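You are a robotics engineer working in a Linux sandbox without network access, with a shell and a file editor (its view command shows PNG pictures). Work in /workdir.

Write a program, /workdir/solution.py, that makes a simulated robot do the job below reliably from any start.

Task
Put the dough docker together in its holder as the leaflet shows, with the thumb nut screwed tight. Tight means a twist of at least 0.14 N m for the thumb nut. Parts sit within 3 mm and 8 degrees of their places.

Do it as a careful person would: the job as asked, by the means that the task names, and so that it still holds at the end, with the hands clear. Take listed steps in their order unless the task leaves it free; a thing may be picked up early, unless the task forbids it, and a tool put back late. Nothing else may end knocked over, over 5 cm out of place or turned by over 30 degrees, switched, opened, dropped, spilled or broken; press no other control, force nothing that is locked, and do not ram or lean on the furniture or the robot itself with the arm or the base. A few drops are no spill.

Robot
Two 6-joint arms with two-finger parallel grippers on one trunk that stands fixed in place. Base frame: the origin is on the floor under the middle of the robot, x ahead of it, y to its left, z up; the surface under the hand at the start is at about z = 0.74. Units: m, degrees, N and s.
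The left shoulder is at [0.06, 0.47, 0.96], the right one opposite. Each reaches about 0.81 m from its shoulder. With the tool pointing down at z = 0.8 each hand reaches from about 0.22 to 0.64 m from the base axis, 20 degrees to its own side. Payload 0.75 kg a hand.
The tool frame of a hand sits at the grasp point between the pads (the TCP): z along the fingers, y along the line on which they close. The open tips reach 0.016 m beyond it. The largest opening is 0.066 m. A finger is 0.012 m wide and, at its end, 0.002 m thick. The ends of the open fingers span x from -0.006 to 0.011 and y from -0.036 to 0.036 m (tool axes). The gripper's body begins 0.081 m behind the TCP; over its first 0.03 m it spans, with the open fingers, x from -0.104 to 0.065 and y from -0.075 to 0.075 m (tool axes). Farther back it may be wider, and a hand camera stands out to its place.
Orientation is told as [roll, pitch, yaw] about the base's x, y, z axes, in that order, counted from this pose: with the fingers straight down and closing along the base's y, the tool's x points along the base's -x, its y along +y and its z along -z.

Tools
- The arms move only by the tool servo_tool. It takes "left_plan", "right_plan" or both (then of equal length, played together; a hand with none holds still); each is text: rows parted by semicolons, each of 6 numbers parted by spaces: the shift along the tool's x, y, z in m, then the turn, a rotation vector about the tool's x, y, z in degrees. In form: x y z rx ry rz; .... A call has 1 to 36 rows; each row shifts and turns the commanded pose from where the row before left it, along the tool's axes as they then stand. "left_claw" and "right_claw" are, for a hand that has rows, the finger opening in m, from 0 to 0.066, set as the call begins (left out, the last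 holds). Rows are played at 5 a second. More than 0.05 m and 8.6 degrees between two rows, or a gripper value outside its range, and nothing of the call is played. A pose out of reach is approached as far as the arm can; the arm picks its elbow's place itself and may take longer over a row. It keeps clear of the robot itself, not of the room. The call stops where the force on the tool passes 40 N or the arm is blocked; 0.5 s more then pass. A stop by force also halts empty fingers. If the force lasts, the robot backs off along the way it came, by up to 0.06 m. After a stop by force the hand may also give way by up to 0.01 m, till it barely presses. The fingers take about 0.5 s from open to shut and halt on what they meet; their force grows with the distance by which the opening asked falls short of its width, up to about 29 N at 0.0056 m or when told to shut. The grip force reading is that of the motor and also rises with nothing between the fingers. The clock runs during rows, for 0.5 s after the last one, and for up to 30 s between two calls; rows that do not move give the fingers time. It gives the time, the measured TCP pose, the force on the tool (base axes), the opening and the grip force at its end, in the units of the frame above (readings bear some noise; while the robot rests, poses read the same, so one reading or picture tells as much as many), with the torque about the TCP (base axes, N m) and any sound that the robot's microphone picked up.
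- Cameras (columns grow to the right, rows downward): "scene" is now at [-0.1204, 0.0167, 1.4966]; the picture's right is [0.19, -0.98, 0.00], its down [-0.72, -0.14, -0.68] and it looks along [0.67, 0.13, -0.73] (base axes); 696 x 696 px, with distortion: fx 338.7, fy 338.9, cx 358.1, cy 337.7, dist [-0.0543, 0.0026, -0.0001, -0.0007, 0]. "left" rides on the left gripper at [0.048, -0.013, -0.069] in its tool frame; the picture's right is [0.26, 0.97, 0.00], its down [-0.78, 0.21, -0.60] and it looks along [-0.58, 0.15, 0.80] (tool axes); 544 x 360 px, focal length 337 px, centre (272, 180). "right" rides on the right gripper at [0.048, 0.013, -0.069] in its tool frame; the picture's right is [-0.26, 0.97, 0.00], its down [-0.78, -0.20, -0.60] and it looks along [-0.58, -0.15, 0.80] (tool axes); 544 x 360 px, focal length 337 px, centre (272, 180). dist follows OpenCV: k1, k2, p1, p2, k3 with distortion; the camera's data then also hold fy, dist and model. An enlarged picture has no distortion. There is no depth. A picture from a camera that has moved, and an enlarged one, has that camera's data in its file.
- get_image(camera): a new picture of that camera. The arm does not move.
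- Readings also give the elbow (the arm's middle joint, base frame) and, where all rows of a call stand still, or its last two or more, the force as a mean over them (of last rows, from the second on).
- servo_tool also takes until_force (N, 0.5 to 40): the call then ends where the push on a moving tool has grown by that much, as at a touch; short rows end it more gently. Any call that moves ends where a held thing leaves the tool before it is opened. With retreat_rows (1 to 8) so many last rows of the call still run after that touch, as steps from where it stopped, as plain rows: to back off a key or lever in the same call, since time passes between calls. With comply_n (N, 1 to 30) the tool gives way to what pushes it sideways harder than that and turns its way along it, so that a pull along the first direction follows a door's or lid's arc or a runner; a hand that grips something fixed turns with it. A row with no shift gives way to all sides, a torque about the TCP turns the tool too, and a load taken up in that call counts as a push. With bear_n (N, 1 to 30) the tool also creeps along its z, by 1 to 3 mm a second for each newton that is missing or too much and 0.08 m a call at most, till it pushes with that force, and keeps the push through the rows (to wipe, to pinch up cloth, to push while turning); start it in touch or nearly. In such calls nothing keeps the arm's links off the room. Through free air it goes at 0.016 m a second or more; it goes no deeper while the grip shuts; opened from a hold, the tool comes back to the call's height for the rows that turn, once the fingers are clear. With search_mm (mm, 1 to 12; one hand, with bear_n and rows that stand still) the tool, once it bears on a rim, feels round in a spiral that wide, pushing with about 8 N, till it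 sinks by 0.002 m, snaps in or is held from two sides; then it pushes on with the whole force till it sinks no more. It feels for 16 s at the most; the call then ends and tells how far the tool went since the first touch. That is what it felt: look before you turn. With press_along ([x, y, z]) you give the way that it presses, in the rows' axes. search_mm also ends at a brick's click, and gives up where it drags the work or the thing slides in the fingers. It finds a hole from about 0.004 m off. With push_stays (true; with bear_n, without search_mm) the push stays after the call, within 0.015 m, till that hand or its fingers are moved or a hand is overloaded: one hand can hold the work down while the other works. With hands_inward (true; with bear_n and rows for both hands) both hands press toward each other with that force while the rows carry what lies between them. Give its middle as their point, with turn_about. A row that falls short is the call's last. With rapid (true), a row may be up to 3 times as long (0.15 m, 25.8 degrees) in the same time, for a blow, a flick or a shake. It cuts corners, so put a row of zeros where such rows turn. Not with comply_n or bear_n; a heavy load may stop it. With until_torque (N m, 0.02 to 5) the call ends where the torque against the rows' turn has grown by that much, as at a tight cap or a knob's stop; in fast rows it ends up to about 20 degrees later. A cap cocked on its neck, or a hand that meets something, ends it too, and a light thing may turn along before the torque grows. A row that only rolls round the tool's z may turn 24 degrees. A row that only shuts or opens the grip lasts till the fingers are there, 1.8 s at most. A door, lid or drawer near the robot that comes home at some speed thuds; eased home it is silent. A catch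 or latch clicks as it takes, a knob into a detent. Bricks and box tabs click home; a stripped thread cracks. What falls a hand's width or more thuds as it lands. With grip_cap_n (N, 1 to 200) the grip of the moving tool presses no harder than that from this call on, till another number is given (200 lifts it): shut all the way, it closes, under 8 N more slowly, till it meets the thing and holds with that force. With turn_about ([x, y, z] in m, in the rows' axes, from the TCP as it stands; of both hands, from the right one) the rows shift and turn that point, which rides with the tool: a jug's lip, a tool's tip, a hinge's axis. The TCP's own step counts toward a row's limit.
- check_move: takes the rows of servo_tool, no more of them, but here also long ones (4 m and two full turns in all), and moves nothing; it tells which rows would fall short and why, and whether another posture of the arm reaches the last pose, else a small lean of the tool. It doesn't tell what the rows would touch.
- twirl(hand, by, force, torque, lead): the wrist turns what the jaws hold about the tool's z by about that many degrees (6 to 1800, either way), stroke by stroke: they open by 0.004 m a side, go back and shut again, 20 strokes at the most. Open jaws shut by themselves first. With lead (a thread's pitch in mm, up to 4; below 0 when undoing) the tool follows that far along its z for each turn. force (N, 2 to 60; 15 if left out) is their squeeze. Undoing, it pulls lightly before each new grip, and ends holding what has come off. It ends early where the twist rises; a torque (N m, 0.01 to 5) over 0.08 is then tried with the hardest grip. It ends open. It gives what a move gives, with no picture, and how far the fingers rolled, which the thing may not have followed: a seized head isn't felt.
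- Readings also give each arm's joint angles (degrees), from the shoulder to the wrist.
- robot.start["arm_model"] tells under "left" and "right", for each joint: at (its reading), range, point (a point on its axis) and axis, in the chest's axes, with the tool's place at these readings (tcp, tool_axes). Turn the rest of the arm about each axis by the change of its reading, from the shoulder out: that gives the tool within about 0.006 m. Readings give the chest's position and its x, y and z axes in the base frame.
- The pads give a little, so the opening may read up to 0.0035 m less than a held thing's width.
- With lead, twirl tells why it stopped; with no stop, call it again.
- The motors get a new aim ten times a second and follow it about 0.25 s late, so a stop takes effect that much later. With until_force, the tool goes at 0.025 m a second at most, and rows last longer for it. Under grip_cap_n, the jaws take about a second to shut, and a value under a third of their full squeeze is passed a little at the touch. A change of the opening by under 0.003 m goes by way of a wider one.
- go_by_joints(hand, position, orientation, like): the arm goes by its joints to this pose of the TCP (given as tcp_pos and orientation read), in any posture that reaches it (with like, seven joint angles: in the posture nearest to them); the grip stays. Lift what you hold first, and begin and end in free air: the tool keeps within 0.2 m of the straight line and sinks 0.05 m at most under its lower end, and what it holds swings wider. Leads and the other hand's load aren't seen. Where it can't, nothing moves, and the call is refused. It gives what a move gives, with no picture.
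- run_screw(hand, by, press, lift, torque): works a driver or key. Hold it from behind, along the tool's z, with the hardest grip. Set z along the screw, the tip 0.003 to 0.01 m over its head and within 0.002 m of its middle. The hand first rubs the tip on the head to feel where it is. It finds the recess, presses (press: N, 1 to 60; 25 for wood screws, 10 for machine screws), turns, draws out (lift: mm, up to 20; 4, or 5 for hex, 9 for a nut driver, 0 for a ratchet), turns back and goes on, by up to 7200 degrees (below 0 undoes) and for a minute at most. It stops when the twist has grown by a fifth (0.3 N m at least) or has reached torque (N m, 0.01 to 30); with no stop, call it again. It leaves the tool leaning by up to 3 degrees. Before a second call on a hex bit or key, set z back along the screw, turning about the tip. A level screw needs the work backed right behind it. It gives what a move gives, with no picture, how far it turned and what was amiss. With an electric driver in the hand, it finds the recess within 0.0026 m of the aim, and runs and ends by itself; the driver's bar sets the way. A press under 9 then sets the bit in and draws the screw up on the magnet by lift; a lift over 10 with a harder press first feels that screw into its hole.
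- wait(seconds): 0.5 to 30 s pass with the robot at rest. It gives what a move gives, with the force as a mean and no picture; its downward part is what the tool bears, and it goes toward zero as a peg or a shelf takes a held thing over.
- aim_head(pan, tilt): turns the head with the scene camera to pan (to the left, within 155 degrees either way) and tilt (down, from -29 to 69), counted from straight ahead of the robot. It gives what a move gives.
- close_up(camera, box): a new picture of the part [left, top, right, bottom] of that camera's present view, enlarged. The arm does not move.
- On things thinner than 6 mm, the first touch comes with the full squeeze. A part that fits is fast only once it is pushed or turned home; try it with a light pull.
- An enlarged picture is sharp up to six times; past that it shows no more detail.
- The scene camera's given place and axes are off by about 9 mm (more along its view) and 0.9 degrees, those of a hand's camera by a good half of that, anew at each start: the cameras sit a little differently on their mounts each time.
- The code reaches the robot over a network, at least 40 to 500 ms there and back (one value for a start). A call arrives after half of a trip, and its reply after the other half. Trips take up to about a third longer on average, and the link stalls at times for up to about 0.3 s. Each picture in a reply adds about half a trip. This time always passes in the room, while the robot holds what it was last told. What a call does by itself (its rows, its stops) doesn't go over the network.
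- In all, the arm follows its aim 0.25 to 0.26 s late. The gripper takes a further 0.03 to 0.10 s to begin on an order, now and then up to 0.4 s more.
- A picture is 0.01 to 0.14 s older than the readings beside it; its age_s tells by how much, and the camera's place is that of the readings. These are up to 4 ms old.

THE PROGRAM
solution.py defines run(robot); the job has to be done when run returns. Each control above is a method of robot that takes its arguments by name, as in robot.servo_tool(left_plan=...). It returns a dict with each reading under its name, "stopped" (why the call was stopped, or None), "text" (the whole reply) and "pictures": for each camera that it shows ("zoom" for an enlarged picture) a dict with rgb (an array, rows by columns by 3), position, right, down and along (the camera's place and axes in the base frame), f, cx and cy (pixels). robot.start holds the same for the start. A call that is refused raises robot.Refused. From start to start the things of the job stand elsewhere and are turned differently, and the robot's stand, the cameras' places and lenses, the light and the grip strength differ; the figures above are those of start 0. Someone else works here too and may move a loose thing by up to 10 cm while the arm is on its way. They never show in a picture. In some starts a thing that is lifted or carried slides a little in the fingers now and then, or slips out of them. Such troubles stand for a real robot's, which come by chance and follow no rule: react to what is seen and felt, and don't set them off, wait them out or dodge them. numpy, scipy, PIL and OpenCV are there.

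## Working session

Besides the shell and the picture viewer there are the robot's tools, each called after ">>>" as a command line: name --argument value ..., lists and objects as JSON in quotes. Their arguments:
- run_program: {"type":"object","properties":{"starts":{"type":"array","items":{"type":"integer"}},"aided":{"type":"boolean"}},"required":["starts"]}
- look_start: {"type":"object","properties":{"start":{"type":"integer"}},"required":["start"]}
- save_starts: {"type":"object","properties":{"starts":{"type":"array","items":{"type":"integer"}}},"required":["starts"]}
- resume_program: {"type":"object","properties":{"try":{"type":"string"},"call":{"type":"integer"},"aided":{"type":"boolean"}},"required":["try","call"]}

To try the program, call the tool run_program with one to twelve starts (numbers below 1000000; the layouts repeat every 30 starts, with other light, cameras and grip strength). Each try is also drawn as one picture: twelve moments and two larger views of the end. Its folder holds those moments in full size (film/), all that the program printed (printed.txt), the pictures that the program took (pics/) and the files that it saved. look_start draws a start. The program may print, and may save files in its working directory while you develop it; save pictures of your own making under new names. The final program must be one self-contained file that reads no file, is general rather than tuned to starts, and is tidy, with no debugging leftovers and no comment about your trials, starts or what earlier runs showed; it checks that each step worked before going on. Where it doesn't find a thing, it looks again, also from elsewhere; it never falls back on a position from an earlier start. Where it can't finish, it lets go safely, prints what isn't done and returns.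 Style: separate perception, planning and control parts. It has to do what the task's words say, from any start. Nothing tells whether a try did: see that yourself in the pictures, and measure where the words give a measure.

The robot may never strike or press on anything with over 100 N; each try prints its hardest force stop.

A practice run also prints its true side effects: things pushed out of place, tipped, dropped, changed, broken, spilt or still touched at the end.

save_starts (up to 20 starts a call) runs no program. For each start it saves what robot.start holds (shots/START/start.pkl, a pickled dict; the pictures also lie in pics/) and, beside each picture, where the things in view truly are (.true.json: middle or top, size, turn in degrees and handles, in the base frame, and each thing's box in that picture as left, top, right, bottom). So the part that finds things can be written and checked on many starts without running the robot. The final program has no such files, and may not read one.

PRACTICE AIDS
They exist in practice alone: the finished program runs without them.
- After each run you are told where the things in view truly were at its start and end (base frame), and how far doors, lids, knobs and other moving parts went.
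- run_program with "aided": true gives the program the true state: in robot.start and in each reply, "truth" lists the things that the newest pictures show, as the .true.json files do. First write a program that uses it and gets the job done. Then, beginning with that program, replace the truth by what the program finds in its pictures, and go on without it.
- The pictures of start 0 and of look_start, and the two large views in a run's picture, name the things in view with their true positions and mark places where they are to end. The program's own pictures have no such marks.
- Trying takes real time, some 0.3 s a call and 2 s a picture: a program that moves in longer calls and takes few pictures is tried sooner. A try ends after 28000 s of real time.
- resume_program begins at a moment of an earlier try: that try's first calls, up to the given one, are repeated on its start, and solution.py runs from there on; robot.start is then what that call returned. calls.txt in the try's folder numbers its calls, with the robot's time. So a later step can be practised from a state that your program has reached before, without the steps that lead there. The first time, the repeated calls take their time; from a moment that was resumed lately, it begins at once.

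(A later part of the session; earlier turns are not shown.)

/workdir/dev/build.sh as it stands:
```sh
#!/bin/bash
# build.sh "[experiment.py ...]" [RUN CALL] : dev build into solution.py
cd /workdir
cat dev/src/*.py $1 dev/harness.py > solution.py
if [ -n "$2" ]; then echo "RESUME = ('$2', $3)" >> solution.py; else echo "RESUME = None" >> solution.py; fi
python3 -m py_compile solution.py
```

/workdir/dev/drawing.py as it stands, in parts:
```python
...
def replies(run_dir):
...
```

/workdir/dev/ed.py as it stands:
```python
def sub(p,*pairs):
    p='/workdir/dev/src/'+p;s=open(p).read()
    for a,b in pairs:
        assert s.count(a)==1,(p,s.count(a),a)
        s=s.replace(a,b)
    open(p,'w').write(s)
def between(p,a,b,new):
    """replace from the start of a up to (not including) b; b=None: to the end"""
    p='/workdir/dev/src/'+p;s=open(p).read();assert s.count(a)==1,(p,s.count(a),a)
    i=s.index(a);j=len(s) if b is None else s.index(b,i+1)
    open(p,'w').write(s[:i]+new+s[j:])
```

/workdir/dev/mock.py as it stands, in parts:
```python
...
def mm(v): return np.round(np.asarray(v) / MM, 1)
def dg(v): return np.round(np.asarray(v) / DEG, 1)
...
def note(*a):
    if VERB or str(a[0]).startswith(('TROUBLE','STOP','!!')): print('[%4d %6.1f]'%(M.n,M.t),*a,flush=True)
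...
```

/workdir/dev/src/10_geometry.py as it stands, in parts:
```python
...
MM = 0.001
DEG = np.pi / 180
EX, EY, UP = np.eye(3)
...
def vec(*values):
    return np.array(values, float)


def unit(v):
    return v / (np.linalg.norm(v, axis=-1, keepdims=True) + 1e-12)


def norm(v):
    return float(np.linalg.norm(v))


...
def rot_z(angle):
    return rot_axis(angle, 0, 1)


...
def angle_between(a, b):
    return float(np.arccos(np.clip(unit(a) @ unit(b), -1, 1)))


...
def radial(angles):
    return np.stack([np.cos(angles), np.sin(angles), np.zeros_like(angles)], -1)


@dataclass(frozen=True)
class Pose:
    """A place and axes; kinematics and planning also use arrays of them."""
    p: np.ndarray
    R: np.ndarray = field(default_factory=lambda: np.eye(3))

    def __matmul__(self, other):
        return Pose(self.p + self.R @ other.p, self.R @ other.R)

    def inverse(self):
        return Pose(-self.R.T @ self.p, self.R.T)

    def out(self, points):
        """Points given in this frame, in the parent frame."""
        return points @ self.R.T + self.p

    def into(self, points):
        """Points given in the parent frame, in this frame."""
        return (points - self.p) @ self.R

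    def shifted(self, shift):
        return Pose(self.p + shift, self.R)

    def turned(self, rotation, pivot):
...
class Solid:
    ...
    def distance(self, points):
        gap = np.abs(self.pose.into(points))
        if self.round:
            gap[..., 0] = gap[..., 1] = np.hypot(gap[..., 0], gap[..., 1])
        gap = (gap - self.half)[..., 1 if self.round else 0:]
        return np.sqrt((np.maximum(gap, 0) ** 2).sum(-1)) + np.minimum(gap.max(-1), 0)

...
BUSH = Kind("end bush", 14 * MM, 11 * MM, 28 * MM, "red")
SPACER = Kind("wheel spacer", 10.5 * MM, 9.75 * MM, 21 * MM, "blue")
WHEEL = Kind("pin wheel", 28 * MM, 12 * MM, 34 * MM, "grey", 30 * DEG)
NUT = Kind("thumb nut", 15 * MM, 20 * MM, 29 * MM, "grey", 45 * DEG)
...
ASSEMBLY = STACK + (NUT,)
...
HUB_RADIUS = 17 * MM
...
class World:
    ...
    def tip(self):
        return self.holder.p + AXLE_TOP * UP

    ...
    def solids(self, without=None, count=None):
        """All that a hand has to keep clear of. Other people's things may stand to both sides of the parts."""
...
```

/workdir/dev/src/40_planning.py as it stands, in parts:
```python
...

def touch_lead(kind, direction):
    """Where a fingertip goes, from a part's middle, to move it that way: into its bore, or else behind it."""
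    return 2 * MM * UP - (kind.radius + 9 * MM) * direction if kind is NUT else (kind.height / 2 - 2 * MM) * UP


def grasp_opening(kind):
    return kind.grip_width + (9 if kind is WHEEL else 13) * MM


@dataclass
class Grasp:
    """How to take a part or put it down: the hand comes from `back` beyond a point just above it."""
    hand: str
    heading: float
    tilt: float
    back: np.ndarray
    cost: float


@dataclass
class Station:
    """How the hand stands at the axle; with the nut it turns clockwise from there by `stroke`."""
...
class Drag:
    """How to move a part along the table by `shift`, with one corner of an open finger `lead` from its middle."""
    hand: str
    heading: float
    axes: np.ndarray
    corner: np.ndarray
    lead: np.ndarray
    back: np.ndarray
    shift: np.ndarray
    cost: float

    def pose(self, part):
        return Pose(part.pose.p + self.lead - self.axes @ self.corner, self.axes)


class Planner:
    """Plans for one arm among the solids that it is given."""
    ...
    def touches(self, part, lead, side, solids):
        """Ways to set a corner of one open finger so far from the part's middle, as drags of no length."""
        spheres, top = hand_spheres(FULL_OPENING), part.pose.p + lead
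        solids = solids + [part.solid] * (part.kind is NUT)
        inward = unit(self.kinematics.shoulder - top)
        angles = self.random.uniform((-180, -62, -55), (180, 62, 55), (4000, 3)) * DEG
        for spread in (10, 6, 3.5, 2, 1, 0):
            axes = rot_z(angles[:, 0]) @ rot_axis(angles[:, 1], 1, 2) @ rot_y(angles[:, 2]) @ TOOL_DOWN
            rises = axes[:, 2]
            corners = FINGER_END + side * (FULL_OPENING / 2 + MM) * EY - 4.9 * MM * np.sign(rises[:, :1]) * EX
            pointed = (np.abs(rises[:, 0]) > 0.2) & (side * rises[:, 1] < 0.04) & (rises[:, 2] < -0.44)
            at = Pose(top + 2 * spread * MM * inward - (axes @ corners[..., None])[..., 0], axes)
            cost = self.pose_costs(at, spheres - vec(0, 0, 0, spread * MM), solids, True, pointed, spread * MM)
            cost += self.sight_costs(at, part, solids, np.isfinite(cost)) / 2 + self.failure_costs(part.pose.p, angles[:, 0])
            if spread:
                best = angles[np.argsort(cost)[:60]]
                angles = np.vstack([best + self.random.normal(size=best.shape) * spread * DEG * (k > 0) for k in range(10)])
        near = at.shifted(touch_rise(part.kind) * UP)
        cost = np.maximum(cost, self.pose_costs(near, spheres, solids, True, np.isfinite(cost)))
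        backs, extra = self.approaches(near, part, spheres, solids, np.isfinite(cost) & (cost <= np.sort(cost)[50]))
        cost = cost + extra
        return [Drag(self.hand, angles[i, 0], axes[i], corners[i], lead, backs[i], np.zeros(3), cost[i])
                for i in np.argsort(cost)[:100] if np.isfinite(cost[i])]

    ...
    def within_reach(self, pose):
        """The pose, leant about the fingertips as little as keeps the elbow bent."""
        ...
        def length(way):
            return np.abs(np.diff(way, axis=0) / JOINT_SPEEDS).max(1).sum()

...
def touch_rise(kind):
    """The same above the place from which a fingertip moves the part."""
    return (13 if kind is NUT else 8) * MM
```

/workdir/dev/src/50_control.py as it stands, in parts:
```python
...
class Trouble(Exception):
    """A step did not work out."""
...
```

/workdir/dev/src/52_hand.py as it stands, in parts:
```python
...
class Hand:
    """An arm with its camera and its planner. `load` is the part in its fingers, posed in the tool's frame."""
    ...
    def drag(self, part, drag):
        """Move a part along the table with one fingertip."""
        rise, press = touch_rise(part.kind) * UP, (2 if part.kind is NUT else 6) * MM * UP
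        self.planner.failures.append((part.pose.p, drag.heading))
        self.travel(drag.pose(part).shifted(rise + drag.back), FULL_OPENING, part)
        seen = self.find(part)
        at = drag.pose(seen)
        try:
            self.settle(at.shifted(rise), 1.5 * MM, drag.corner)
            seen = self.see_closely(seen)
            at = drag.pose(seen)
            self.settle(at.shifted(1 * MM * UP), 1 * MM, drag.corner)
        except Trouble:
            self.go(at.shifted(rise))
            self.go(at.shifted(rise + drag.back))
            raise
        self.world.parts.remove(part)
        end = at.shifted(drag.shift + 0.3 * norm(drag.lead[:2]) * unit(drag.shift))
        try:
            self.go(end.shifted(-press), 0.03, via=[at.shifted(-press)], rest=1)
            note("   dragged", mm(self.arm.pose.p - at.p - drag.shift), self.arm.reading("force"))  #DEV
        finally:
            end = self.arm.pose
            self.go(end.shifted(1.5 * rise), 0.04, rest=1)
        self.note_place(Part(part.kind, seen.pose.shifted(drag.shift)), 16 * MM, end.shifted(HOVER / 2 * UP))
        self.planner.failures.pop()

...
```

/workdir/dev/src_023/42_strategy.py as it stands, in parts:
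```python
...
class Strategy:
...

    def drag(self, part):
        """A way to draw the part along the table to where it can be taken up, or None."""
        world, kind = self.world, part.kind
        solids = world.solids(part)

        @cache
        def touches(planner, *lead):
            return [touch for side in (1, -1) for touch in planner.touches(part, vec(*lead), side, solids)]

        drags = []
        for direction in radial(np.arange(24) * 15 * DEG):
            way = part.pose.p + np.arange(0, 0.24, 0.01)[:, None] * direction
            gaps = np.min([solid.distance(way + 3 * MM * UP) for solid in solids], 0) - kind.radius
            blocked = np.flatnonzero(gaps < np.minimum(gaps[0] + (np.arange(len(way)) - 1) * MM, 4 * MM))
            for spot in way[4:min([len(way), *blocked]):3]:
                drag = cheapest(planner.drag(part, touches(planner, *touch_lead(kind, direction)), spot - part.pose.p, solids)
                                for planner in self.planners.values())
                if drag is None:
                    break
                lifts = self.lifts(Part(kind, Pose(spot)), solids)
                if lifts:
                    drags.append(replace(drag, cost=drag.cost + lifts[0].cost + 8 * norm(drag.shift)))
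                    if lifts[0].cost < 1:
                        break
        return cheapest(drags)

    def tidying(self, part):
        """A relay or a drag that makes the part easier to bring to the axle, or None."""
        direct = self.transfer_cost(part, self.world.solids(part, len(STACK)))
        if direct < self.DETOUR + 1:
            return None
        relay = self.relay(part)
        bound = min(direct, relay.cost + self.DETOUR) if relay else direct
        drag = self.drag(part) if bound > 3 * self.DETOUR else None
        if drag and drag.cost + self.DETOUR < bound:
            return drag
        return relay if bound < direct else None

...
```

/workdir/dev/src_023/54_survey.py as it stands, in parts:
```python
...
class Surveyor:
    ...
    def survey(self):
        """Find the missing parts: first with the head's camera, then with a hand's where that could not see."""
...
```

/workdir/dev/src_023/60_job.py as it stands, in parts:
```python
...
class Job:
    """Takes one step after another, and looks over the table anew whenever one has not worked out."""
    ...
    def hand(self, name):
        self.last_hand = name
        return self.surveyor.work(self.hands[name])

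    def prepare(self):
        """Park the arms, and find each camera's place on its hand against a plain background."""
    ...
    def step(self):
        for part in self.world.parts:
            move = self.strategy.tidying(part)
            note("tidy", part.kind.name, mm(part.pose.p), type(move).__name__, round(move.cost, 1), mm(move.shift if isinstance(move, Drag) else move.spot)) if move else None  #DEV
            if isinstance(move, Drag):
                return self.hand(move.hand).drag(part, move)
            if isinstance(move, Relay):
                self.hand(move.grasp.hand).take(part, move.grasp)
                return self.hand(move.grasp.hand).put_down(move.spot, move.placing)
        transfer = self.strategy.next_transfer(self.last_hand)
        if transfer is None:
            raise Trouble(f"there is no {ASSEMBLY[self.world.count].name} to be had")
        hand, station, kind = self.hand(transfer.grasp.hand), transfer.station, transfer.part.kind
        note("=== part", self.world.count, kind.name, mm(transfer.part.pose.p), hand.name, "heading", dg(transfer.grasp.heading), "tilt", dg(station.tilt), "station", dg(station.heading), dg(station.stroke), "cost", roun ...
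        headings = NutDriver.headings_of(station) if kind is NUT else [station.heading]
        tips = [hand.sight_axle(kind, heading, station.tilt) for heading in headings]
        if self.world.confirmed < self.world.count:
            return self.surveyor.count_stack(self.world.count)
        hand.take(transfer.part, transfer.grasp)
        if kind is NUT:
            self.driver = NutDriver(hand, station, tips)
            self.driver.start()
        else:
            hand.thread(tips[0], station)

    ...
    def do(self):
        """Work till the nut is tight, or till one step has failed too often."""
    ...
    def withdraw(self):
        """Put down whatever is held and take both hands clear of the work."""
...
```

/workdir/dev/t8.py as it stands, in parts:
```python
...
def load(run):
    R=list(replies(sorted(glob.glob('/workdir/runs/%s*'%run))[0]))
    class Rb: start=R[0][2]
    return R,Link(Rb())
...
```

```bash
cd /workdir; cat > /tmp/e.py <<'E'
exec(open('/workdir/dev/ed.py').read())
between('40_planning.py','def touch_lead(kind','def grasp_opening','')
sub('40_planning.py',('''@dataclass
class Drag:
    """How to move a part along the table by `shift`, with one corner of an open finger `lead` from its middle."""
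''','''@dataclass(frozen=True)
class Touch:
    """Where a fingertip meets a part to move it: how far ahead of its middle and above it, and how deep it presses."""
    ahead: float
    above: float
    press: float

    @staticmethod
    def all_for(kind):
        """The surer one first: in a ring's bore or behind the nut; then on the part's top."""
        if kind is NUT:
            return Touch(-kind.radius - 9 * MM, 2 * MM, 2 * MM), Touch(-3 * MM, kind.height / 2, 5 * MM)
        rim = min(kind.radius, HUB_RADIUS) - 3 * MM
        return Touch(0, kind.height / 2 - 2 * MM, 6 * MM), Touch(rim, kind.height / 2, 5 * MM)

    def lead(self, direction):
        return self.ahead * direction + self.above * UP


@dataclass
class Drag:
    """How to move a part along the table by `shift`, with one corner of an open finger `lead` from its middle."""
'''),('''    shift: np.ndarray
    cost: float

    def pose(self, part):''','''    cost: float
    shift: np.ndarray = None
    press: float = 0.0

    def pose(self, part):'''),
('''        solids = solids + [part.solid] * (part.kind is NUT)
''','''        solids = solids + [part.solid] * (norm(lead[:2]) > part.kind.radius)
'''),('lead, backs[i], np.zeros(3), cost[i])','lead, backs[i], cost[i])'),
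('from the part\'s middle, as drags of no length."""','from the part\'s middle, as drags that still lack their shift."""'))
sub('42_strategy.py',('''    def drag(self, part):
        """A way to draw the part along the table to where it can be taken up, or None."""''','''    def drag(self, part, touch):
        """A way to draw the part with that touch to where it can be taken up, or None."""'''),
('''            return [touch for side in (1, -1) for touch in planner.touches(part, vec(*lead), side, solids)]''','''            return [each for side in (1, -1) for each in planner.touches(part, vec(*lead), side, solids)]'''),
('*touch_lead(kind, direction))','*touch.lead(direction))'),
('replace(drag, cost=drag.cost','replace(drag, press=touch.press, cost=drag.cost'),
('''        drag = self.drag(part) if bound > 3 * self.DETOUR else None
''','''        drags = (self.drag(part, touch) for touch in Touch.all_for(part.kind) if bound > 3 * self.DETOUR)
        drag = next(filter(None, drags), None)
'''))
sub('52_hand.py',('''touch_rise(part.kind) * UP, (2 if part.kind is NUT else 6) * MM * UP''','''touch_rise(part.kind) * UP, drag.press * UP'''),
('''via=[at.shifted(-press)]''','''via=[self.planner.within_reach(at.shifted(-press))]'''))
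sub('60_job.py',('''        if transfer is None:
            raise Trouble(f"there is no {ASSEMBLY[self.world.count].name} to be had")
''','''        if transfer is None:
            self.world.parts = [part for part in self.world.parts if part.kind is not ASSEMBLY[self.world.count]]
            raise Trouble(f"there is no {ASSEMBLY[self.world.count].name} to be had")
'''))
E
python3 /tmp/e.py; dev/build.sh ""; python3 dev/t25.py 1 60; cat dev/x31.py | head -30
```

```text
750 S FAIL [ 194. -340.] 
0 691 691 692 694 694 696 696 696 696 697 698 699 701 702 703 704 704 705 705 705 706 706 707 709 710 714 715 717 717 718 720 722 728 734 741 750!
1 690 693 693 694 697 699 700 700 700 702 706 706 706 710 712 714 716 716 717 722 724 726 731 734

# ---- experiment: fine positioning
def parked(arm, path, idle):
    commands = arm.commands_for(path)
    arm.direction = np.where(idle, 0, arm.direction); q = arm.joints
    return [np.where(idle, q + arm.lag(q, 0), c) for c in commands]
def nudge2(arm, pose, point, first, wz):
    q = arm.joints
    here, probes = arm.kinematics.forward(q), arm.kinematics.forward(q + 1e-4 * np.eye(6)[first:])
    w = vec(1, 1, wz)
    shifts = (probes.p + probes.R @ point - here.out(point)) / 1e-4 * w
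    turns = rotvec(probes.R @ here.R.T) / 1e-4
    miss = np.r_[(pose.out(point) - here.out(point)) * w, 0.01 * rotvec(pose.R @ here.R.T)]
    dq = np.r_[np.zeros(first), np.linalg.lstsq(np.c_[shifts, 0.01 * turns].T, miss, rcond=None)[0]]
    arm.play(parked(arm, [q + dq], np.abs(dq) < arm.NOTICEABLE), rest=1)
def run(robot):
    job = Job(robot); job.prepare(); w = job.world
    for hand in job.hands.values():
        arm, pl = hand.arm, hand.planner
        for rep, (x, y, tilt) in enumerate([(.45, .02, 30), (.5, .1, 20), (.4, -.05, 20), (.5, .0, 35), (.45, .15, 25), (.45, -.02, 25)]):
            tip = vec(x, y * (1 if hand.name == "left" else -1), 1.0)
            st = pl.station(SPACER, tilt * DEG, tip, pl.HEADINGS)
            if not np.isfinite(st.cost): continue
            seat = grasp_pose(SPACER, tip, tool_axes(st.heading, st.tilt))
            for variant in "ABC":
                far = seat.turned(rot_z(0.3), tip).shifted(vec(-.08, .1 if hand.name == "left" else -.1, .04))
                arm.go_through([arm.joints, arm.kinematics.inverse(far)], rest=1)
                arm.go_through([arm.joints, arm.kinematics.inverse(seat.shifted(25 * MM * UP))], rest=1)
                at = seat.shifted(6 * MM * UP); arm.go_straight(at, 0.08, rest=1); arm.learn_friction()
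                out = [arm.pose.out(FINGER_END) - at.out(FINGER_END)]
```

```bash
cd /workdir; cat > dev/x32.py <<'E'

# ---- experiment: drags by the top, deliberate misses of the axle
LEAN=[False]
_pc=Planner.pose_costs
def _pose_costs(self, poses, *a, **k):
    c=_pc(self, poses, *a, **k)
    return c + LEAN[0]*60*np.maximum(48*DEG-np.arccos(-poses.R[:,2,2]),0)
Planner.pose_costs=_pose_costs
_thread=Hand.thread; DONE=set()
def _thread2(self, tip, station):
    c=self.world.count; off={1:5,2:4,3:8,4:6.5,5:3.5,12:5}.get(c)
    if off and c not in DONE:
        DONE.add(c); d=radial(np.array(self.planner.random.uniform(0,6.28)))*off*MM; note("INJECT", mm(d)); tip=tip.shifted(d)
    return _thread(self, tip, station)
Hand.thread=_thread2
def run(robot):
    job = Job(robot); job.prepare(); w = job.world; job.surveyor.survey(); S=job.strategy
    r=lambda p: min(norm((p.pose.p-pl.kinematics.shoulder)[:2]) for pl in S.planners.values())
    for kind in (NUT, SPACER, NUT, WHEEL, BUSH):
        if not w.complete: job.surveyor.survey()
        part=max((p for p in w.parts if p.kind is kind), key=r); touch=Touch.all_for(kind)[1]; solids=w.solids(part)
        pl=min(S.planners.values(), key=lambda pl: norm(part.pose.p-pl.kinematics.shoulder))
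        inward=unit((pl.kinematics.shoulder-part.pose.p)*vec(1,1,0)); drag=None; LEAN[0]=True
        for a in (0,30,-30,60,-60,90,-90,130,-130):
            d=rot_z(a*DEG)@inward
            way=part.pose.p+np.arange(0.01,0.061,0.01)[:,None]*d
            if min(s.distance(way+3*MM*UP).min() for s in solids)<kind.radius+8*MM: continue
            drag=pl.drag(part,[t for side in (1,-1) for t in pl.touches(part,touch.lead(d),side,solids)],0.05*d,solids)
            if drag: break
        LEAN[0]=False
        if not drag: note("NO DRAG",kind.name); continue
        note("TOPDRAG",kind.name,mm(part.pose.p),"r",mm(r(part)),"a",a,"shift",mm(drag.shift),"lean",dg(angle_between(drag.axes[:,2],-UP)),"rises",drag.axes[2].round(2),round(drag.cost,1))
        try:
            job.hand(drag.hand).drag(part,replace(drag,press=touch.press)); note("MOVED",mm(w.parts[-1].pose.p-part.pose.p))
        except job.setbacks as t: note("TROUBLE",t)
    try: job.do(); print("done")
    except job.setbacks as t: print("not done",t)
    job.withdraw()
E
dev/build.sh dev/x32.py; python3 dev/mock.py 2 14
```

```text
Done: the docker is put together and its thumb nut is tight.
2 stack 14 turns 6.0 calls 489 pics 133 sim 1159 cpu 21 least room 3.8
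Done: the docker is put together and its thumb nut is tight.
14 stack 14 turns 6.0 calls 460 pics 130 sim 1062 cpu 18 least room 4.7
```

>>> run_program --starts '[44,34,62,45]' --aided true

```text
start 44: the program ran to its end; ended at 1802 s after 949 calls; force stops 0; side effects: none; picture: runs/024_start44/film.png
truly, at the start (base frame, m): end bush middle [0.331, -0.094, 0.745], turned 27.0 degrees; pin wheel middle [0.462, 0.423, 0.746], turned -139.0 degrees; wheel spacer middle [0.408, 0.05, 0.745], turned 41.0 degrees; pin wheel middle [0.584, 0.147, 0.746], turned -133.0 degrees; wheel spacer middle [0.352, 0.064, 0.745], turned -56.0 degrees; pin wheel middle [0.628, 0.258, 0.746], turned -94.0 degrees; wheel spacer middle [0.463, -0.004, 0.745], turned -129.0 degrees; pin wheel middle [0.504, 0.519, 0.746], turned 96.0 degrees; wheel spacer middle [0.617, -0.02, 0.745], turned -5.0 degrees; pin wheel middle [0.607, 0.406, 0.746], turned 62.0 degrees; wheel spacer middle [0.417, 0.127, 0.745], turned 170.0 degrees; pin wheel middle [0.4, 0.302, 0.746], turned -87.0 degrees; end bush middle [0.549, 0.03, 0.745], turned 164.0 degrees; thumb nut middle [0.293, 0.032, 0.75], turned 177.0 degrees; docker frame middle [0.5, 0.174, 0.842], turned -90.0 degrees; flower batter mould middle [0.475, -0.19, 0.759], turned -110.0 degrees
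truly, at the end (base frame, m): end bush middle [0.503, 0.27, 0.915], turned 174.0 degrees; pin wheel middle [0.501, 0.27, 0.795], turned -86.0 degrees; wheel spacer middle [0.502, 0.27, 0.871], turned 100.0 degrees; pin wheel middle [0.501, 0.27, 0.838], turned -117.0 degrees; wheel spacer middle [0.502, 0.27, 0.827], turned -25.0 degrees; pin wheel middle [0.502, 0.27, 0.904], turned -118.0 degrees; wheel spacer middle [0.502, 0.27, 0.893], turned -62.0 degrees; pin wheel middle [0.502, 0.27, 0.86], turned -145.0 degrees; wheel spacer middle [0.501, 0.27, 0.806], turned 45.0 degrees; pin wheel middle [0.501, 0.27, 0.817], turned -148.0 degrees; wheel spacer middle [0.501, 0.27, 0.849], turned 67.0 degrees; pin wheel middle [0.502, 0.27, 0.882], turned 123.0 degrees; end bush middle [0.5, 0.271, 0.783], turned 152.0 degrees; thumb nut middle [0.503, 0.27, 0.934], turned -146.0 degrees; tomato dip middle [0.44, 0.655, 0.755], turned -90.0 degrees; pizza box right front ear middle [0.358, 0.744, 0.741], turned to 0.0 degrees (shut 90.0, open 0.0)
truly, parts that move: pizza box right front ear turns from 90 (shut) to 0 (open) degrees: 0 at the start, 0 to 0 on the way, 0 at the end
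done

start 34: the program ran to its end; ended at 1914 s after 1004 calls; force stops 0; side effects: none; picture: runs/024_start34/film.png
truly, at the start (base frame, m): end bush middle [0.598, -0.101, 0.745], turned -85.0 degrees; pin wheel middle [0.44, 0.15, 0.746], turned -180.0 degrees; wheel spacer middle [0.408, -0.163, 0.745], turned -121.0 degrees; pin wheel middle [0.384, 0.271, 0.746], turned -23.0 degrees; wheel spacer middle [0.645, -0.076, 0.745], turned -171.0 degrees; pin wheel middle [0.491, 0.266, 0.746], turned 20.0 degrees; wheel spacer middle [0.431, 0.0, 0.745], turned 114.0 degrees; pin wheel middle [0.321, -0.112, 0.746], turned 24.0 degrees; wheel spacer middle [0.576, 0.03, 0.745], turned 2.0 degrees; pin wheel middle [0.666, 0.231, 0.746], turned -81.0 degrees; pin wheel middle [0.536, 0.105, 0.746], turned 49.0 degrees; end bush middle [0.314, -0.203, 0.745], turned -176.0 degrees; thumb nut middle [0.463, -0.374, 0.75], turned -33.0 degrees; docker frame middle [0.5, -0.126, 0.842], turned -90.0 degrees; tomato dip middle [0.44, 0.355, 0.755], turned -90.0 degrees
truly, at the end (base frame, m): end bush middle [0.503, -0.031, 0.915], turned -143.0 degrees; pin wheel middle [0.501, -0.03, 0.817], turned 65.0 degrees; wheel spacer middle [0.501, -0.03, 0.806], turned -49.0 degrees; pin wheel middle [0.501, -0.03, 0.86], turned -117.0 degrees; wheel spacer middle [0.502, -0.031, 0.871], turned -111.0 degrees; pin wheel middle [0.501, -0.031, 0.838], turned -30.0 degrees; wheel spacer middle [0.501, -0.03, 0.827], turned -156.0 degrees; pin wheel middle [0.5, -0.03, 0.795], turned -118.0 degrees; wheel spacer middle [0.501, -0.031, 0.849], turned 45.0 degrees; pin wheel middle [0.502, -0.03, 0.904], turned -114.0 degrees; pin wheel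 middle [0.502, -0.031, 0.882], turned 33.0 degrees; thumb nut middle [0.503, -0.03, 0.934], turned 113.0 degrees; heart batter mould middle [0.387, -0.58, 0.759], turned -82.0 degrees; pizza box front wall middle [0.36, 0.56, 0.741], turned to -0.0 degrees (shut 90.0, open 0.0); pizza box wall top middle [0.336, 0.56, 0.741], turned to -0.0 degrees (shut 90.0, open 0.0); pizza box inner wall middle [0.313, 0.56, 0.741], turned to 0.0 degrees (shut 90.0, open 0.0)
truly, parts that move: pizza box front wall turns from 90 (shut) to 0 (open) degrees: -0 at the start, -0 to -0 on the way, -0 at the end; pizza box wall top turns from 90 (shut) to 0 (open) degrees: -0 at the start, -0 to -0 on the way, -0 at the end; pizza box right lid wing turns from 90 (shut) to 0 (open) degrees: 0 at the start, 0 to 0 on the way, 0 at the end; pizza box inner wall turns from 90 (shut) to 0 (open) degrees: 0 at the start, 0 to 0 on the way, 0 at the end
done

start 62: the program ran to its end; ended at 1575 s after 975 calls; force stops 0; side effects: none; picture: runs/024_start62/film.png
truly, at the start (base frame, m): end bush middle [0.527, -0.127, 0.745], turned -98.0 degrees; pin wheel middle [0.589, 0.168, 0.746], turned 98.0 degrees; wheel spacer middle [0.523, 0.038, 0.745], turned 81.0 degrees; pin wheel middle [0.277, 0.224, 0.746], turned -78.0 degrees; wheel spacer middle [0.342, 0.001, 0.745], turned 130.0 degrees; pin wheel middle [0.479, 0.43, 0.746], turned -99.0 degrees; wheel spacer middle [0.39, 0.029, 0.745], turned -104.0 degrees; pin wheel middle [0.373, 0.168, 0.746], turned 6.0 degrees; wheel spacer middle [0.334, -0.084, 0.745], turned -56.0 degrees; pin wheel middle [0.47, 0.25, 0.746], turned 86.0 degrees; wheel spacer middle [0.657, -0.141, 0.745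], turned 98.0 degrees; pin wheel middle [0.478, 0.326, 0.746], turned -7.0 degrees; end bush middle [0.595, -0.025, 0.745], turned 96.0 degrees; thumb nut middle [0.512, 0.109, 0.75], turned 55.0 degrees; docker frame middle [0.45, 0.074, 0.842], turned -90.0 degrees; flower batter mould middle [0.425, -0.29, 0.759], turned -110.0 degrees
truly, at the end (base frame, m): end bush middle [0.452, 0.17, 0.915], turned -180.0 degrees; pin wheel middle [0.452, 0.169, 0.882], turned -146.0 degrees; wheel spacer middle [0.45, 0.17, 0.806], turned 122.0 degrees; pin wheel middle [0.451, 0.169, 0.795], turned 32.0 degrees; wheel spacer middle [0.452, 0.169, 0.871], turned 161.0 degrees; pin wheel middle [0.451, 0.169, 0.838], turned -149.0 degrees; wheel spacer middle [0.452, 0.17, 0.893], turned -56.0 degrees; pin wheel middle [0.452, 0.169, 0.904], turned 0.0 degrees; wheel spacer middle [0.451, 0.17, 0.827], turned 102.0 degrees; pin wheel middle [0.451, 0.17, 0.817], turned 56.0 degrees; pin wheel middle [0.452, 0.17, 0.86], turned 89.0 degrees; thumb nut middle [0.453, 0.17, 0.934], turned 68.0 degrees; tomato dip middle [0.39, 0.555, 0.755], turned -90.0 degrees; rosette board middle [0.45, -0.58, 0.754], turned -90.0 degrees; pizza box right front ear middle [0.308, 0.644, 0.741], turned to 0.0 degrees (shut 90.0, open 0.0); pizza box right side middle [0.406, 0.643, 0.741], turned to 0.0 degrees (shut 90.0, open 0.0)
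truly, parts that move: pizza box right front ear turns from 90 (shut) to 0 (open) degrees: 0 at the start, 0 to 0 on the way, 0 at the end; pizza box right side turns from 90 (shut) to 0 (open) degrees: 0 at the start, 0 to 0 on the way, 0 at the end
done

start 45: the program ran to its end; ended at 2032 s after 1204 calls; force stops 0; side effects: none; picture: runs/024_start45/film.png
truly, at the start (base frame, m): end bush middle [0.384, 0.054, 0.745], turned 7.0 degrees; pin wheel middle [0.341, 0.229, 0.746], turned 171.0 degrees; wheel spacer middle [0.385, -0.215, 0.745], turned 12.0 degrees; pin wheel middle [0.483, 0.306, 0.746], turned -138.0 degrees; wheel spacer middle [0.509, -0.216, 0.745], turned 34.0 degrees; pin wheel middle [0.621, -0.071, 0.746], turned -174.0 degrees; wheel spacer middle [0.311, -0.239, 0.745], turned -77.0 degrees; pin wheel middle [0.35, 0.146, 0.746], turned -165.0 degrees; wheel spacer middle [0.302, -0.055, 0.745], turned 176.0 degrees; pin wheel middle [0.429, -0.09, 0.746], turned 135.0 degrees; wheel spacer middle [0.485, 0.16, 0.745], turned 132.0 degrees; pin wheel middle [0.575, 0.191, 0.746], turned 32.0 degrees; end bush middle [0.563, 0.032, 0.745], turned 5.0 degrees; thumb nut middle [0.557, -0.243, 0.75], turned -91.0 degrees; docker frame middle [0.5, -0.026, 0.842], turned -90.0 degrees; flower batter mould middle [0.475, -0.39, 0.759], turned -110.0 degrees
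truly, at the end (base frame, m): pin wheel middle [0.5, 0.07, 0.817], turned -119.0 degrees; pin wheel middle [0.501, 0.07, 0.838], turned 30.0 degrees; pin wheel middle [0.502, 0.07, 0.86], turned 30.0 degrees; pin wheel middle [0.501, 0.07, 0.795], turned 57.0 degrees; pin wheel middle [0.503, 0.07, 0.904], turned 148.0 degrees; pin wheel middle [0.502, 0.07, 0.882], turned 58.0 degrees; end bush middle [0.503, 0.07, 0.915], turned 16.0 degrees; thumb nut middle [0.503, 0.07, 0.934], turned -158.0 degrees; pizza box front wall middle [0.36, 0.66, 0.741], turned to -0.0 degrees (shut 90.0, open 0.0); pizza box wall top middle [0.336, 0.66, 0.741], turned to -0.0 degrees (shut 90.0, open 0.0); pizza box inner wall middle [0.313, 0.66, 0.741], turned to 0.0 degrees (shut 90.0, open 0.0); pizza box right front ear middle [0.358, 0.544, 0.741], turned to 0.0 degrees (shut 90.0, open 0.0); heart batter mould middle [0.387, -0.48, 0.759], turned -82.0 degrees; pizza box middle [0.456, 0.66, 0.741], turned -90.0 degrees; pizza box right side middle [0.456, 0.543, 0.741], turned to 0.0 degrees (shut 90.0, open 0.0); rosette board middle [0.5, -0.68, 0.754], turned -90.0 degrees
truly, parts that move: pizza box front wall turns from 90 (shut) to 0 (open) degrees: -0 at the start, -0 to -0 on the way, -0 at the end; pizza box wall top turns from 90 (shut) to 0 (open) degrees: -0 at the start, -0 to -0 on the way, -0 at the end; pizza box inner wall turns from 90 (shut) to 0 (open) degrees: 0 at the start, 0 to 0 on the way, 0 at the end; pizza box right front ear turns from 90 (shut) to 0 (open) degrees: 0 at the start, 0 to 0 on the way, 0 at the end; pizza box right side turns from 90 (shut) to 0 (open) degrees: 0 at the start, 0 to 0 on the way, 0 at the end
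done
```

```bash
cd /workdir; for s in 44 34 62 45; do echo == $s; grep -h "TOPDRAG\|MOVED\|NO DRAG\|dragged\|TROUBLE\|heard\|INJECT\|STOP" runs/024_start$s/trace.txt | sed 's/   */ /g' | cut -c1-150; done
```

```text
== 44
[ 27 52.4] TOPDRAG thumb nut [293. 30.5 750. ] r 497.4 a 0 shift [-23.4 44.2 0. ] lean 48.8 rises [ 0.52 -0.54 -0.66] 0.1
[ 37 78.6] dragged [-0.1 1.4 -5.3] [2.3, -2.6, -2.9]
[ 40 82.2] TROUBLE the thumb nut is not where it was left
[ 48 88.3] TOPDRAG wheel spacer [617.4 -21.8 744.9] r 715.4 a -30 shift [-49.4 -7.6 0. ] lean 49.5 rises [-0.72 -0.24 -0.65] 0.8
[ 51 104.6] TROUBLE a wheel spacer is not where it was
[ 51 104.6] TOPDRAG thumb nut [292.9 30.7 750. ] r 497.3 a 0 shift [-23.4 44.2 0. ] lean 48.0 rises [-0.31 -0.68 -0.67] 0.1
[ 59 128.4] dragged [-0.1 0.9 -6.2] [2.6, -2.1, -1.8]
[ 62 132.0] TROUBLE the thumb nut is not where it was left
[ 70 137.7] TOPDRAG pin wheel [592.8 137.5 746. ] r 628.2 a -60 shift [ 1.7 50. 0. ] lean 54.7 rises [ 0.5 -0.65 -0.58] 1.1
[ 80 164.8] dragged [ 0.1 5.7 -7.1] [4.5, -1.1, -2.9]
[ 83 168.4] TROUBLE the pin wheel is not where it was left
[ 93 187.7] TOPDRAG end bush [548.9 29.1 745.5] r 658.4 a 30 shift [-48.9 10.4 0. ] lean 55.3 rises [-0.72 -0.4 -0.57] 1.6
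[ 102 210.6] dragged [-3.6 0.1 -4.7] [2.7, -4.5, -3.0]
[ 105 213.9] TROUBLE the end bush is not where it was left
[ 172 342.3] dragged [ 1.5 -2.5 0.5] [6.2, -2.8, -1.2]
[ 239 473.2] INJECT [1.4 4.8 0. ]
[ 253 501.8] TROUBLE the pin wheel does not go on the axle
[ 308 599.9] INJECT [-0.4 4. 0. ]
[ 321 621.8] TROUBLE the wheel spacer does not go on the axle
[ 369 713.9] INJECT [-1.6 7.8 0. ]
[ 386 741.0] TROUBLE the pin wheel does not go on the axle
[ 439 841.3] INJECT [6.4 0.9 0. ]
[ 453 867.1] TROUBLE the wheel spacer does not go on the axle
[ 508 964.7] INJECT [-3.5 -0.5 0. ]
[ 689 1308.2] INJECT [-3.2 -3.9 0. ]
[ 702 1331.1] TROUBLE the end bush does not go on the axle
== 34
[ 39 96.8] TOPDRAG thumb nut [ 458.9 -373.6 750. ] r 410.5 a 0 shift [-48.6 -11.7 0. ] lean 50.1 rises [ 0.58 -0.5 -0.64] 0.1
[ 42 103.8] TROUBLE a thumb nut is not where it was
[ 50 111.2] TOPDRAG wheel spacer [644. -76.7 744.9] r 704.2 a 60 shift [ 3.5 -49.9 0. ] lean 54.9 rises [-0.48 0.66 -0.58] 0.9
[ 59 137.7] dragged [ 0.3 -2.4 -5. ] [5.8, 2.5, -2.7]
[ 62 140.9] TROUBLE the wheel spacer is not where it was left
[ 70 147.0] TOPDRAG thumb nut [ 458.8 -373.6 750. ] r 410.4 a 0 shift [-48.6 -11.8 0. ] lean 55.0 rises [ 0.32 0.76 -0.57] 0.1
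[ 77 173.3] dragged [-0.2 1.3 -5.9] [1.6, 1.1, -3.2]
[ 80 176.8] TROUBLE the thumb nut is not where it was left
[ 89 187.1] TOPDRAG pin wheel [668.9 230.5 746. ] r 654.4 a 0 shift [-46.5 18.3 0. ] lean 48.5 rises [ 0.43 0.61 -0.66] 0.1
[ 100 216.2] dragged [-3.4 0.8 -2.8] [4.9, -3.1, -3.3]
[ 103 219.6] TROUBLE the pin wheel is not where it was left
[ 111 226.8] TOPDRAG end bush [ 597.5 -102.1 745.5] r 651.5 a 60 shift [ 3.8 -49.9 0. ] lean 54.0 rises [ 0.34 0.73 -0.59] 1.4
[ 119 251.0] dragged [ 0.4 -3.9 -5.2] [7.1, 1.0, -3.5]
[ 122 254.2] TROUBLE the end bush is not where it was left
[ 165 334.9] dragged [ 0.2 0.3 -1. ] [3.8, 1.1, -1.5]
[ 202 402.0] INJECT [4.9 1.1 0. ]
[ 232 458.0] INJECT [-3.4 2. 0. ]
[ 248 490.6] TROUBLE the wheel spacer does not go on the axle
[ 304 604.0] INJECT [6.7 4.4 0. ]
[ 324 641.2] TROUBLE the pin wheel does not go on the axle
[ 381 741.4] INJECT [ 2. -6.2 0. ]
[ 395 765.6] TROUBLE the wheel spacer does not go on the axle
[ 454 889.9] INJECT [2.2 2.7 0. ]
[ 640 1274.2] INJECT [ 4. -3. 0.]
[ 661 1305.8] TROUBLE the end bush does not go on the axle
== 62
[ 27 43.3] TOPDRAG thumb nut [509.7 107. 750. ] r 577.8 a -60 shift [ 7.8 49.4 0. ] lean 52.6 rises [ 0.59 -0.53 -0.61] 0.1
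[ 34 61.6] dragged [-0.9 2.9 -7.7] [7.3, -2.3, -2.8]
[ 37 64.2] TROUBLE the thumb nut is not where it was left
[ 45 69.2] TOPDRAG wheel spacer [ 652.8 -145. 744.9] r 675.9 a 0 shift [-43.8 -24. 0. ] lean 49.9 rises [-0.21 -0.74 -0.64] 0.9
[ 48 81.1] TROUBLE a wheel spacer is not where it was
[ 48 81.1] TOPDRAG thumb nut [509.6 106.9 750. ] r 577.9 a -60 shift [ 7.8 49.4 0. ] lean 60.2 rises [ 0.23 0.84 -0.5 ] 0.3
[ 58 101.5] TROUBLE the thumb nut can't be made out from close by
[ 58 101.5] TOPDRAG pin wheel [587.3 164.9 746. ] r 609.1 a 0 shift [-43.3 25. 0. ] lean 50.3 rises [-0.36 -0.68 -0.64] 0.1
[ 69 120.9] dragged [-4.5 2.4 -7.4] [5.2, -0.8, -2.8]
[ 72 123.5] TROUBLE the pin wheel is not where it was left
[ 80 128.3] TOPDRAG end bush [591.3 -28.6 745.5] r 690.7 a 0 shift [-38.5 -32. 0. ] lean 48.6 rises [ 0.46 -0.59 -0.66] 0.6
[ 91 152.7] dragged [-2.9 -1.5 -4.5] [4.5, 2.4, -2.7]
[ 94 155.1] TROUBLE the end bush is not where it was left
[ 137 231.7] dragged [ 4.8 -4.1 -3.5] [-0.5, 2.3, 2.0]
[ 140 234.3] TROUBLE the thumb nut is not where it was left
[ 223 375.4] dragged [ 2.9 -1.8 2.2] [6.7, -3.4, 0.2]
[ 292 487.9] INJECT [4.9 0.9 0. ]
[ 310 517.2] TROUBLE the pin wheel does not go on the axle
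[ 360 594.7] INJECT [-4. -0.4 0. ]
[ 382 629.3] INJECT [3.9 7. 0. ]
[ 396 652.6] TROUBLE the pin wheel does not go on the axle
[ 446 721.6] INJECT [-6.2 1.8 0. ]
[ 461 741.8] TROUBLE the wheel spacer does not go on the axle
[ 507 821.3] INJECT [3.3 1.2 0. ]
[ 517 838.6] TROUBLE the pin wheel has slipped
[ 706 1144.8] INJECT [ 3.6 -3.5 0. ]
[ 720 1167.6] TROUBLE the end bush does not go on the axle
== 45
[ 34 74.9] TOPDRAG thumb nut [ 556.6 -236.4 750. ] r 548.8 a 0 shift [-45.2 -21.3 0. ] lean 48.1 rises [ 0.21 0.71 -0.67] 0.2
[ 39 92.2] TROUBLE a thumb nut is not where it was
[ 39 92.2] TOPDRAG wheel spacer [483.2 168.7 744.9] r 519.5 a 0 shift [-40.7 29. 0. ] lean 48.0 rises [-0.52 -0.53 -0.67] 0.1
[ 50 116.5] dragged [-2.1 1.4 -6.8] [3.7, -1.0, -2.3]
[ 53 118.8] TROUBLE the wheel spacer is not where it was left
[ 58 123.6] TOPDRAG thumb nut [ 556.6 -236.4 750. ] r 548.8 a 0 shift [-45.2 -21.3 0. ] lean 48.5 rises [ 0.35 0.66 -0.66] 0.4
[ 67 144.3] dragged [-1.1 -1. -6.9] [2.8, 2.1, -2.8]
[ 70 146.8] TROUBLE the thumb nut is not where it was left
[ 76 155.8] TOPDRAG pin wheel [620.1 -53.6 746. ] r 697.9 a 60 shift [ 5.8 -49.7 0. ] lean 51.7 rises [-0.51 -0.59 -0.62] 1.6
[ 84 174.2] dragged [ 0.4 -5.1 -4.6] [5.5, 2.0, -2.6]
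[ 87 176.6] TROUBLE the pin wheel is not where it was left
[ 94 192.4] TOPDRAG end bush [560.7 40.5 745.5] r 659.7 a -60 shift [ 9.2 49.1 0. ] lean 50.9 rises [ 0.59 -0.5 -0.63] 1.0
[ 104 207.8] TROUBLE the end bush can't be made out from close by
[ 204 372.8] TROUBLE a end bush is not where it was
[ 214 395.2] dragged [2.5 1.5 3.8] [3.5, 1.9, -0.6]
[ 228 425.5] dragged [ 1.8 -3.6 3.8] [4.2, -4.3, -0.6]
[ 235 441.5] TROUBLE a pin wheel is not where it was
[ 249 472.4] dragged [1.5 3.6 1.4] [-7.0, -0.5, 6.7]
[ 322 614.7] INJECT [0.7 5. 0. ]
[ 342 643.6] TROUBLE the pin wheel does not go on the axle
[ 395 735.4] INJECT [-1.4 -3.7 0. ]
[ 410 761.4] TROUBLE the wheel spacer does not go on the axle
[ 461 845.5] INJECT [-6.5 4.6 0. ]
[ 476 870.0] TROUBLE the pin wheel does not go on the axle
[ 538 961.3] INJECT [-6.5 0.7 0. ]
[ 552 979.2] TROUBLE the wheel spacer does not go on the axle
[ 602 1061.7] INJECT [ 3.1 -1.6 0. ]
[ 611 1077.1] TROUBLE the pin wheel has slipped
[ 690 1221.0] STOP stopped in row 4 (left hand): the held thing left the tool; the commanded pose is now the measured one F [-0.3, -0.7, 0.3] T [-0.03
[ 690 1221.0] TROUBLE the left arm fell short: stopped in row 4 (left hand): the held thing left the tool; the commanded pose is now the measured one
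[ 846 1488.9] INJECT [ 0.9 -4.9 0. ]
[ 867 1516.1] TROUBLE the end bush does not go on the axle
```

```bash
cd /workdir; cat > /tmp/d.py <<'E'
import pickle,glob,re,numpy as np
def nums(s): return [float(x) for x in re.findall(r'-?\d+\.?\d*',s.replace('np.float64',''))]
for d in sorted(glob.glob('runs/024*')):
    f=open(d+'/replies.pkl','rb');T=[]
    while len(T)<260:
        e=pickle.load(f);T.append([] if isinstance(e[2],str) else e[2].get('truth') or [])
    cur=None
    for l in open(d+'/trace.txt'):
        n=int(l[1:5]);t=l[14:].strip()
        if t.startswith('TOPDRAG'): cur=(' '.join(t.split()[1:3]),np.array(nums(t)[:2])/1000,nums(t[t.index('shift'):])[:2])
        if t.startswith('miss'): last=t
        if t.startswith('dragged') and cur:
            def near(k,step):
                while True:
                    c=[x for x in T[k] if x['name']==cur[0] and np.hypot(*(x['centre'][:2]-cur[1]))<.06]
                    if c: return min(c,key=lambda x:np.hypot(*(x['centre'][:2]-cur[1])))
                    k+=step
            a,b=near(n-1,-1),near(n+1,1);print(d[-2:],cur[0],cur[2],np.round((np.array(b['centre'])-a['centre'])*1000),b['yaw']-a['yaw'],last);cur=None
E
python3 /tmp/d.py; awk '$1=="["&&$2>=126&&$2<=141' runs/024_start62/trace.txt | cut -c1-170
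```

```text
34 wheel spacer [3.5, -49.9] [0. 0. 0.] 0.0 miss [ 1.2  0.  -0.3] F [4.4, 0.9, 7.9]
34 thumb nut [-48.6, -11.8] [-5. -4.  0.] 1.0 miss [-0.3  0.1  0. ] F [-2.5, -1.6, 1.7]
34 pin wheel [-46.5, 18.3] [-4.  1.  0.] -5.0 miss [ 1.2 -0.1  1.4] F [1.9, -2.2, 8.4]
34 end bush [3.8, -49.9] [0. 0. 0.] 0.0 miss [ 0.3 -0.6 -0.6] F [-5.8, -2.7, 2.5]
44 thumb nut [-23.4, 44.2] [0. 0. 0.] 0.0 miss [-0.4  1.3 -1.3] F [-2.2, 2.8, 1.1]
44 thumb nut [-23.4, 44.2] [0. 1. 0.] 0.0 miss [0.2 0.2 0.3] F [-2.6, 2.3, 0.4]
44 pin wheel [1.7, 50.0] [0. 0. 0.] 0.0 miss [0.7 0.1 0.1] F [2.3, 0.7, 7.3]
44 end bush [-48.9, 10.4] [ 0.  0. -1.] 0.0 miss [ 0.2 -0.3  0.4] F [0.1, -0.2, 3.2]
45 wheel spacer [-40.7, 29.0] [-4.  2.  0.] -1.0 miss [-0.3  0.5 -0.9] F [-5.0, 2.2, 1.6]
45 thumb nut [-45.2, -21.3] [-2. -1.  0.] 0.0 miss [-0.3 -0.4 -0.8] F [-0.1, 0.3, 2.2]
45 pin wheel [5.8, -49.7] [0. 0. 0.] 1.0 miss [-0.3  0.1  0.5] F [-5.4, -2.5, 2.5]
[ 126  204.2] tidy thumb nut [509.6 106.9 750. ] Drag 5.3 [ 28.3 -28.3   0. ]
[ 129  222.0]    fit thumb nut 0.69 (array([1.9, 3.7, 3.6]), array([0.9, 0.5]), np.float64(11.0)) {'foot': 1.0, 'rim': 0.6}
[ 130  223.8]    miss [-1.5  0.1 -1.3] F [-5.7, 1.9, 2.4]
[ 131  224.8]    miss [-0.3 -0.1 -0.2] F [-6.8, 2.5, 1.6]
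[ 132  224.8]    fit thumb nut 0.53 (array([0.2, 3.3, 2.1]), array([ 5. , -1.3]), np.float64(3.5)) {'foot': 0.53, 'rim': 0.53}
[ 133  225.9]    miss [ 1.3  0.4 -0.4] F [-4.4, 1.5, 1.4]
[ 134  226.9]    miss [ 1.   0.4 -0.4] F [2.0, -1.2, 0.9]
[ 135  227.9]    miss [-1.4  1.1 -1.5] F [-0.3, -0.4, 1.1]
[ 137  231.7]    dragged [ 4.8 -4.1 -3.5] [-0.5, 2.3, 2.0]
[ 139  233.3]    fit thumb nut 0.46 (array([-3.7, 18.1,  5.6]), array([ 7.5, -1.5]), np.float64(5.8)) {'rim': 0.46}
[ 140  234.3] TROUBLE the thumb nut is not where it was leftTraceback (most recent call last):
  File "/tmp/d.py", line 18, in <module>
    a,b=near(n-1,-1),near(n+1,1);print(d[-2:],cur[0],cur[2],np.round((np.array(b['centre'])-a['centre'])*1000),b['yaw']-a['yaw'],last);cur=None
                     ~~~~^^^^^^^
  File "/tmp/d.py", line 15, in near
    c=[x for x in T[k] if x['name']==cur[0] and np.hypot(*(x['centre'][:2]-cur[1]))<.06]
                  ~^^^
IndexError: list index out of range
```

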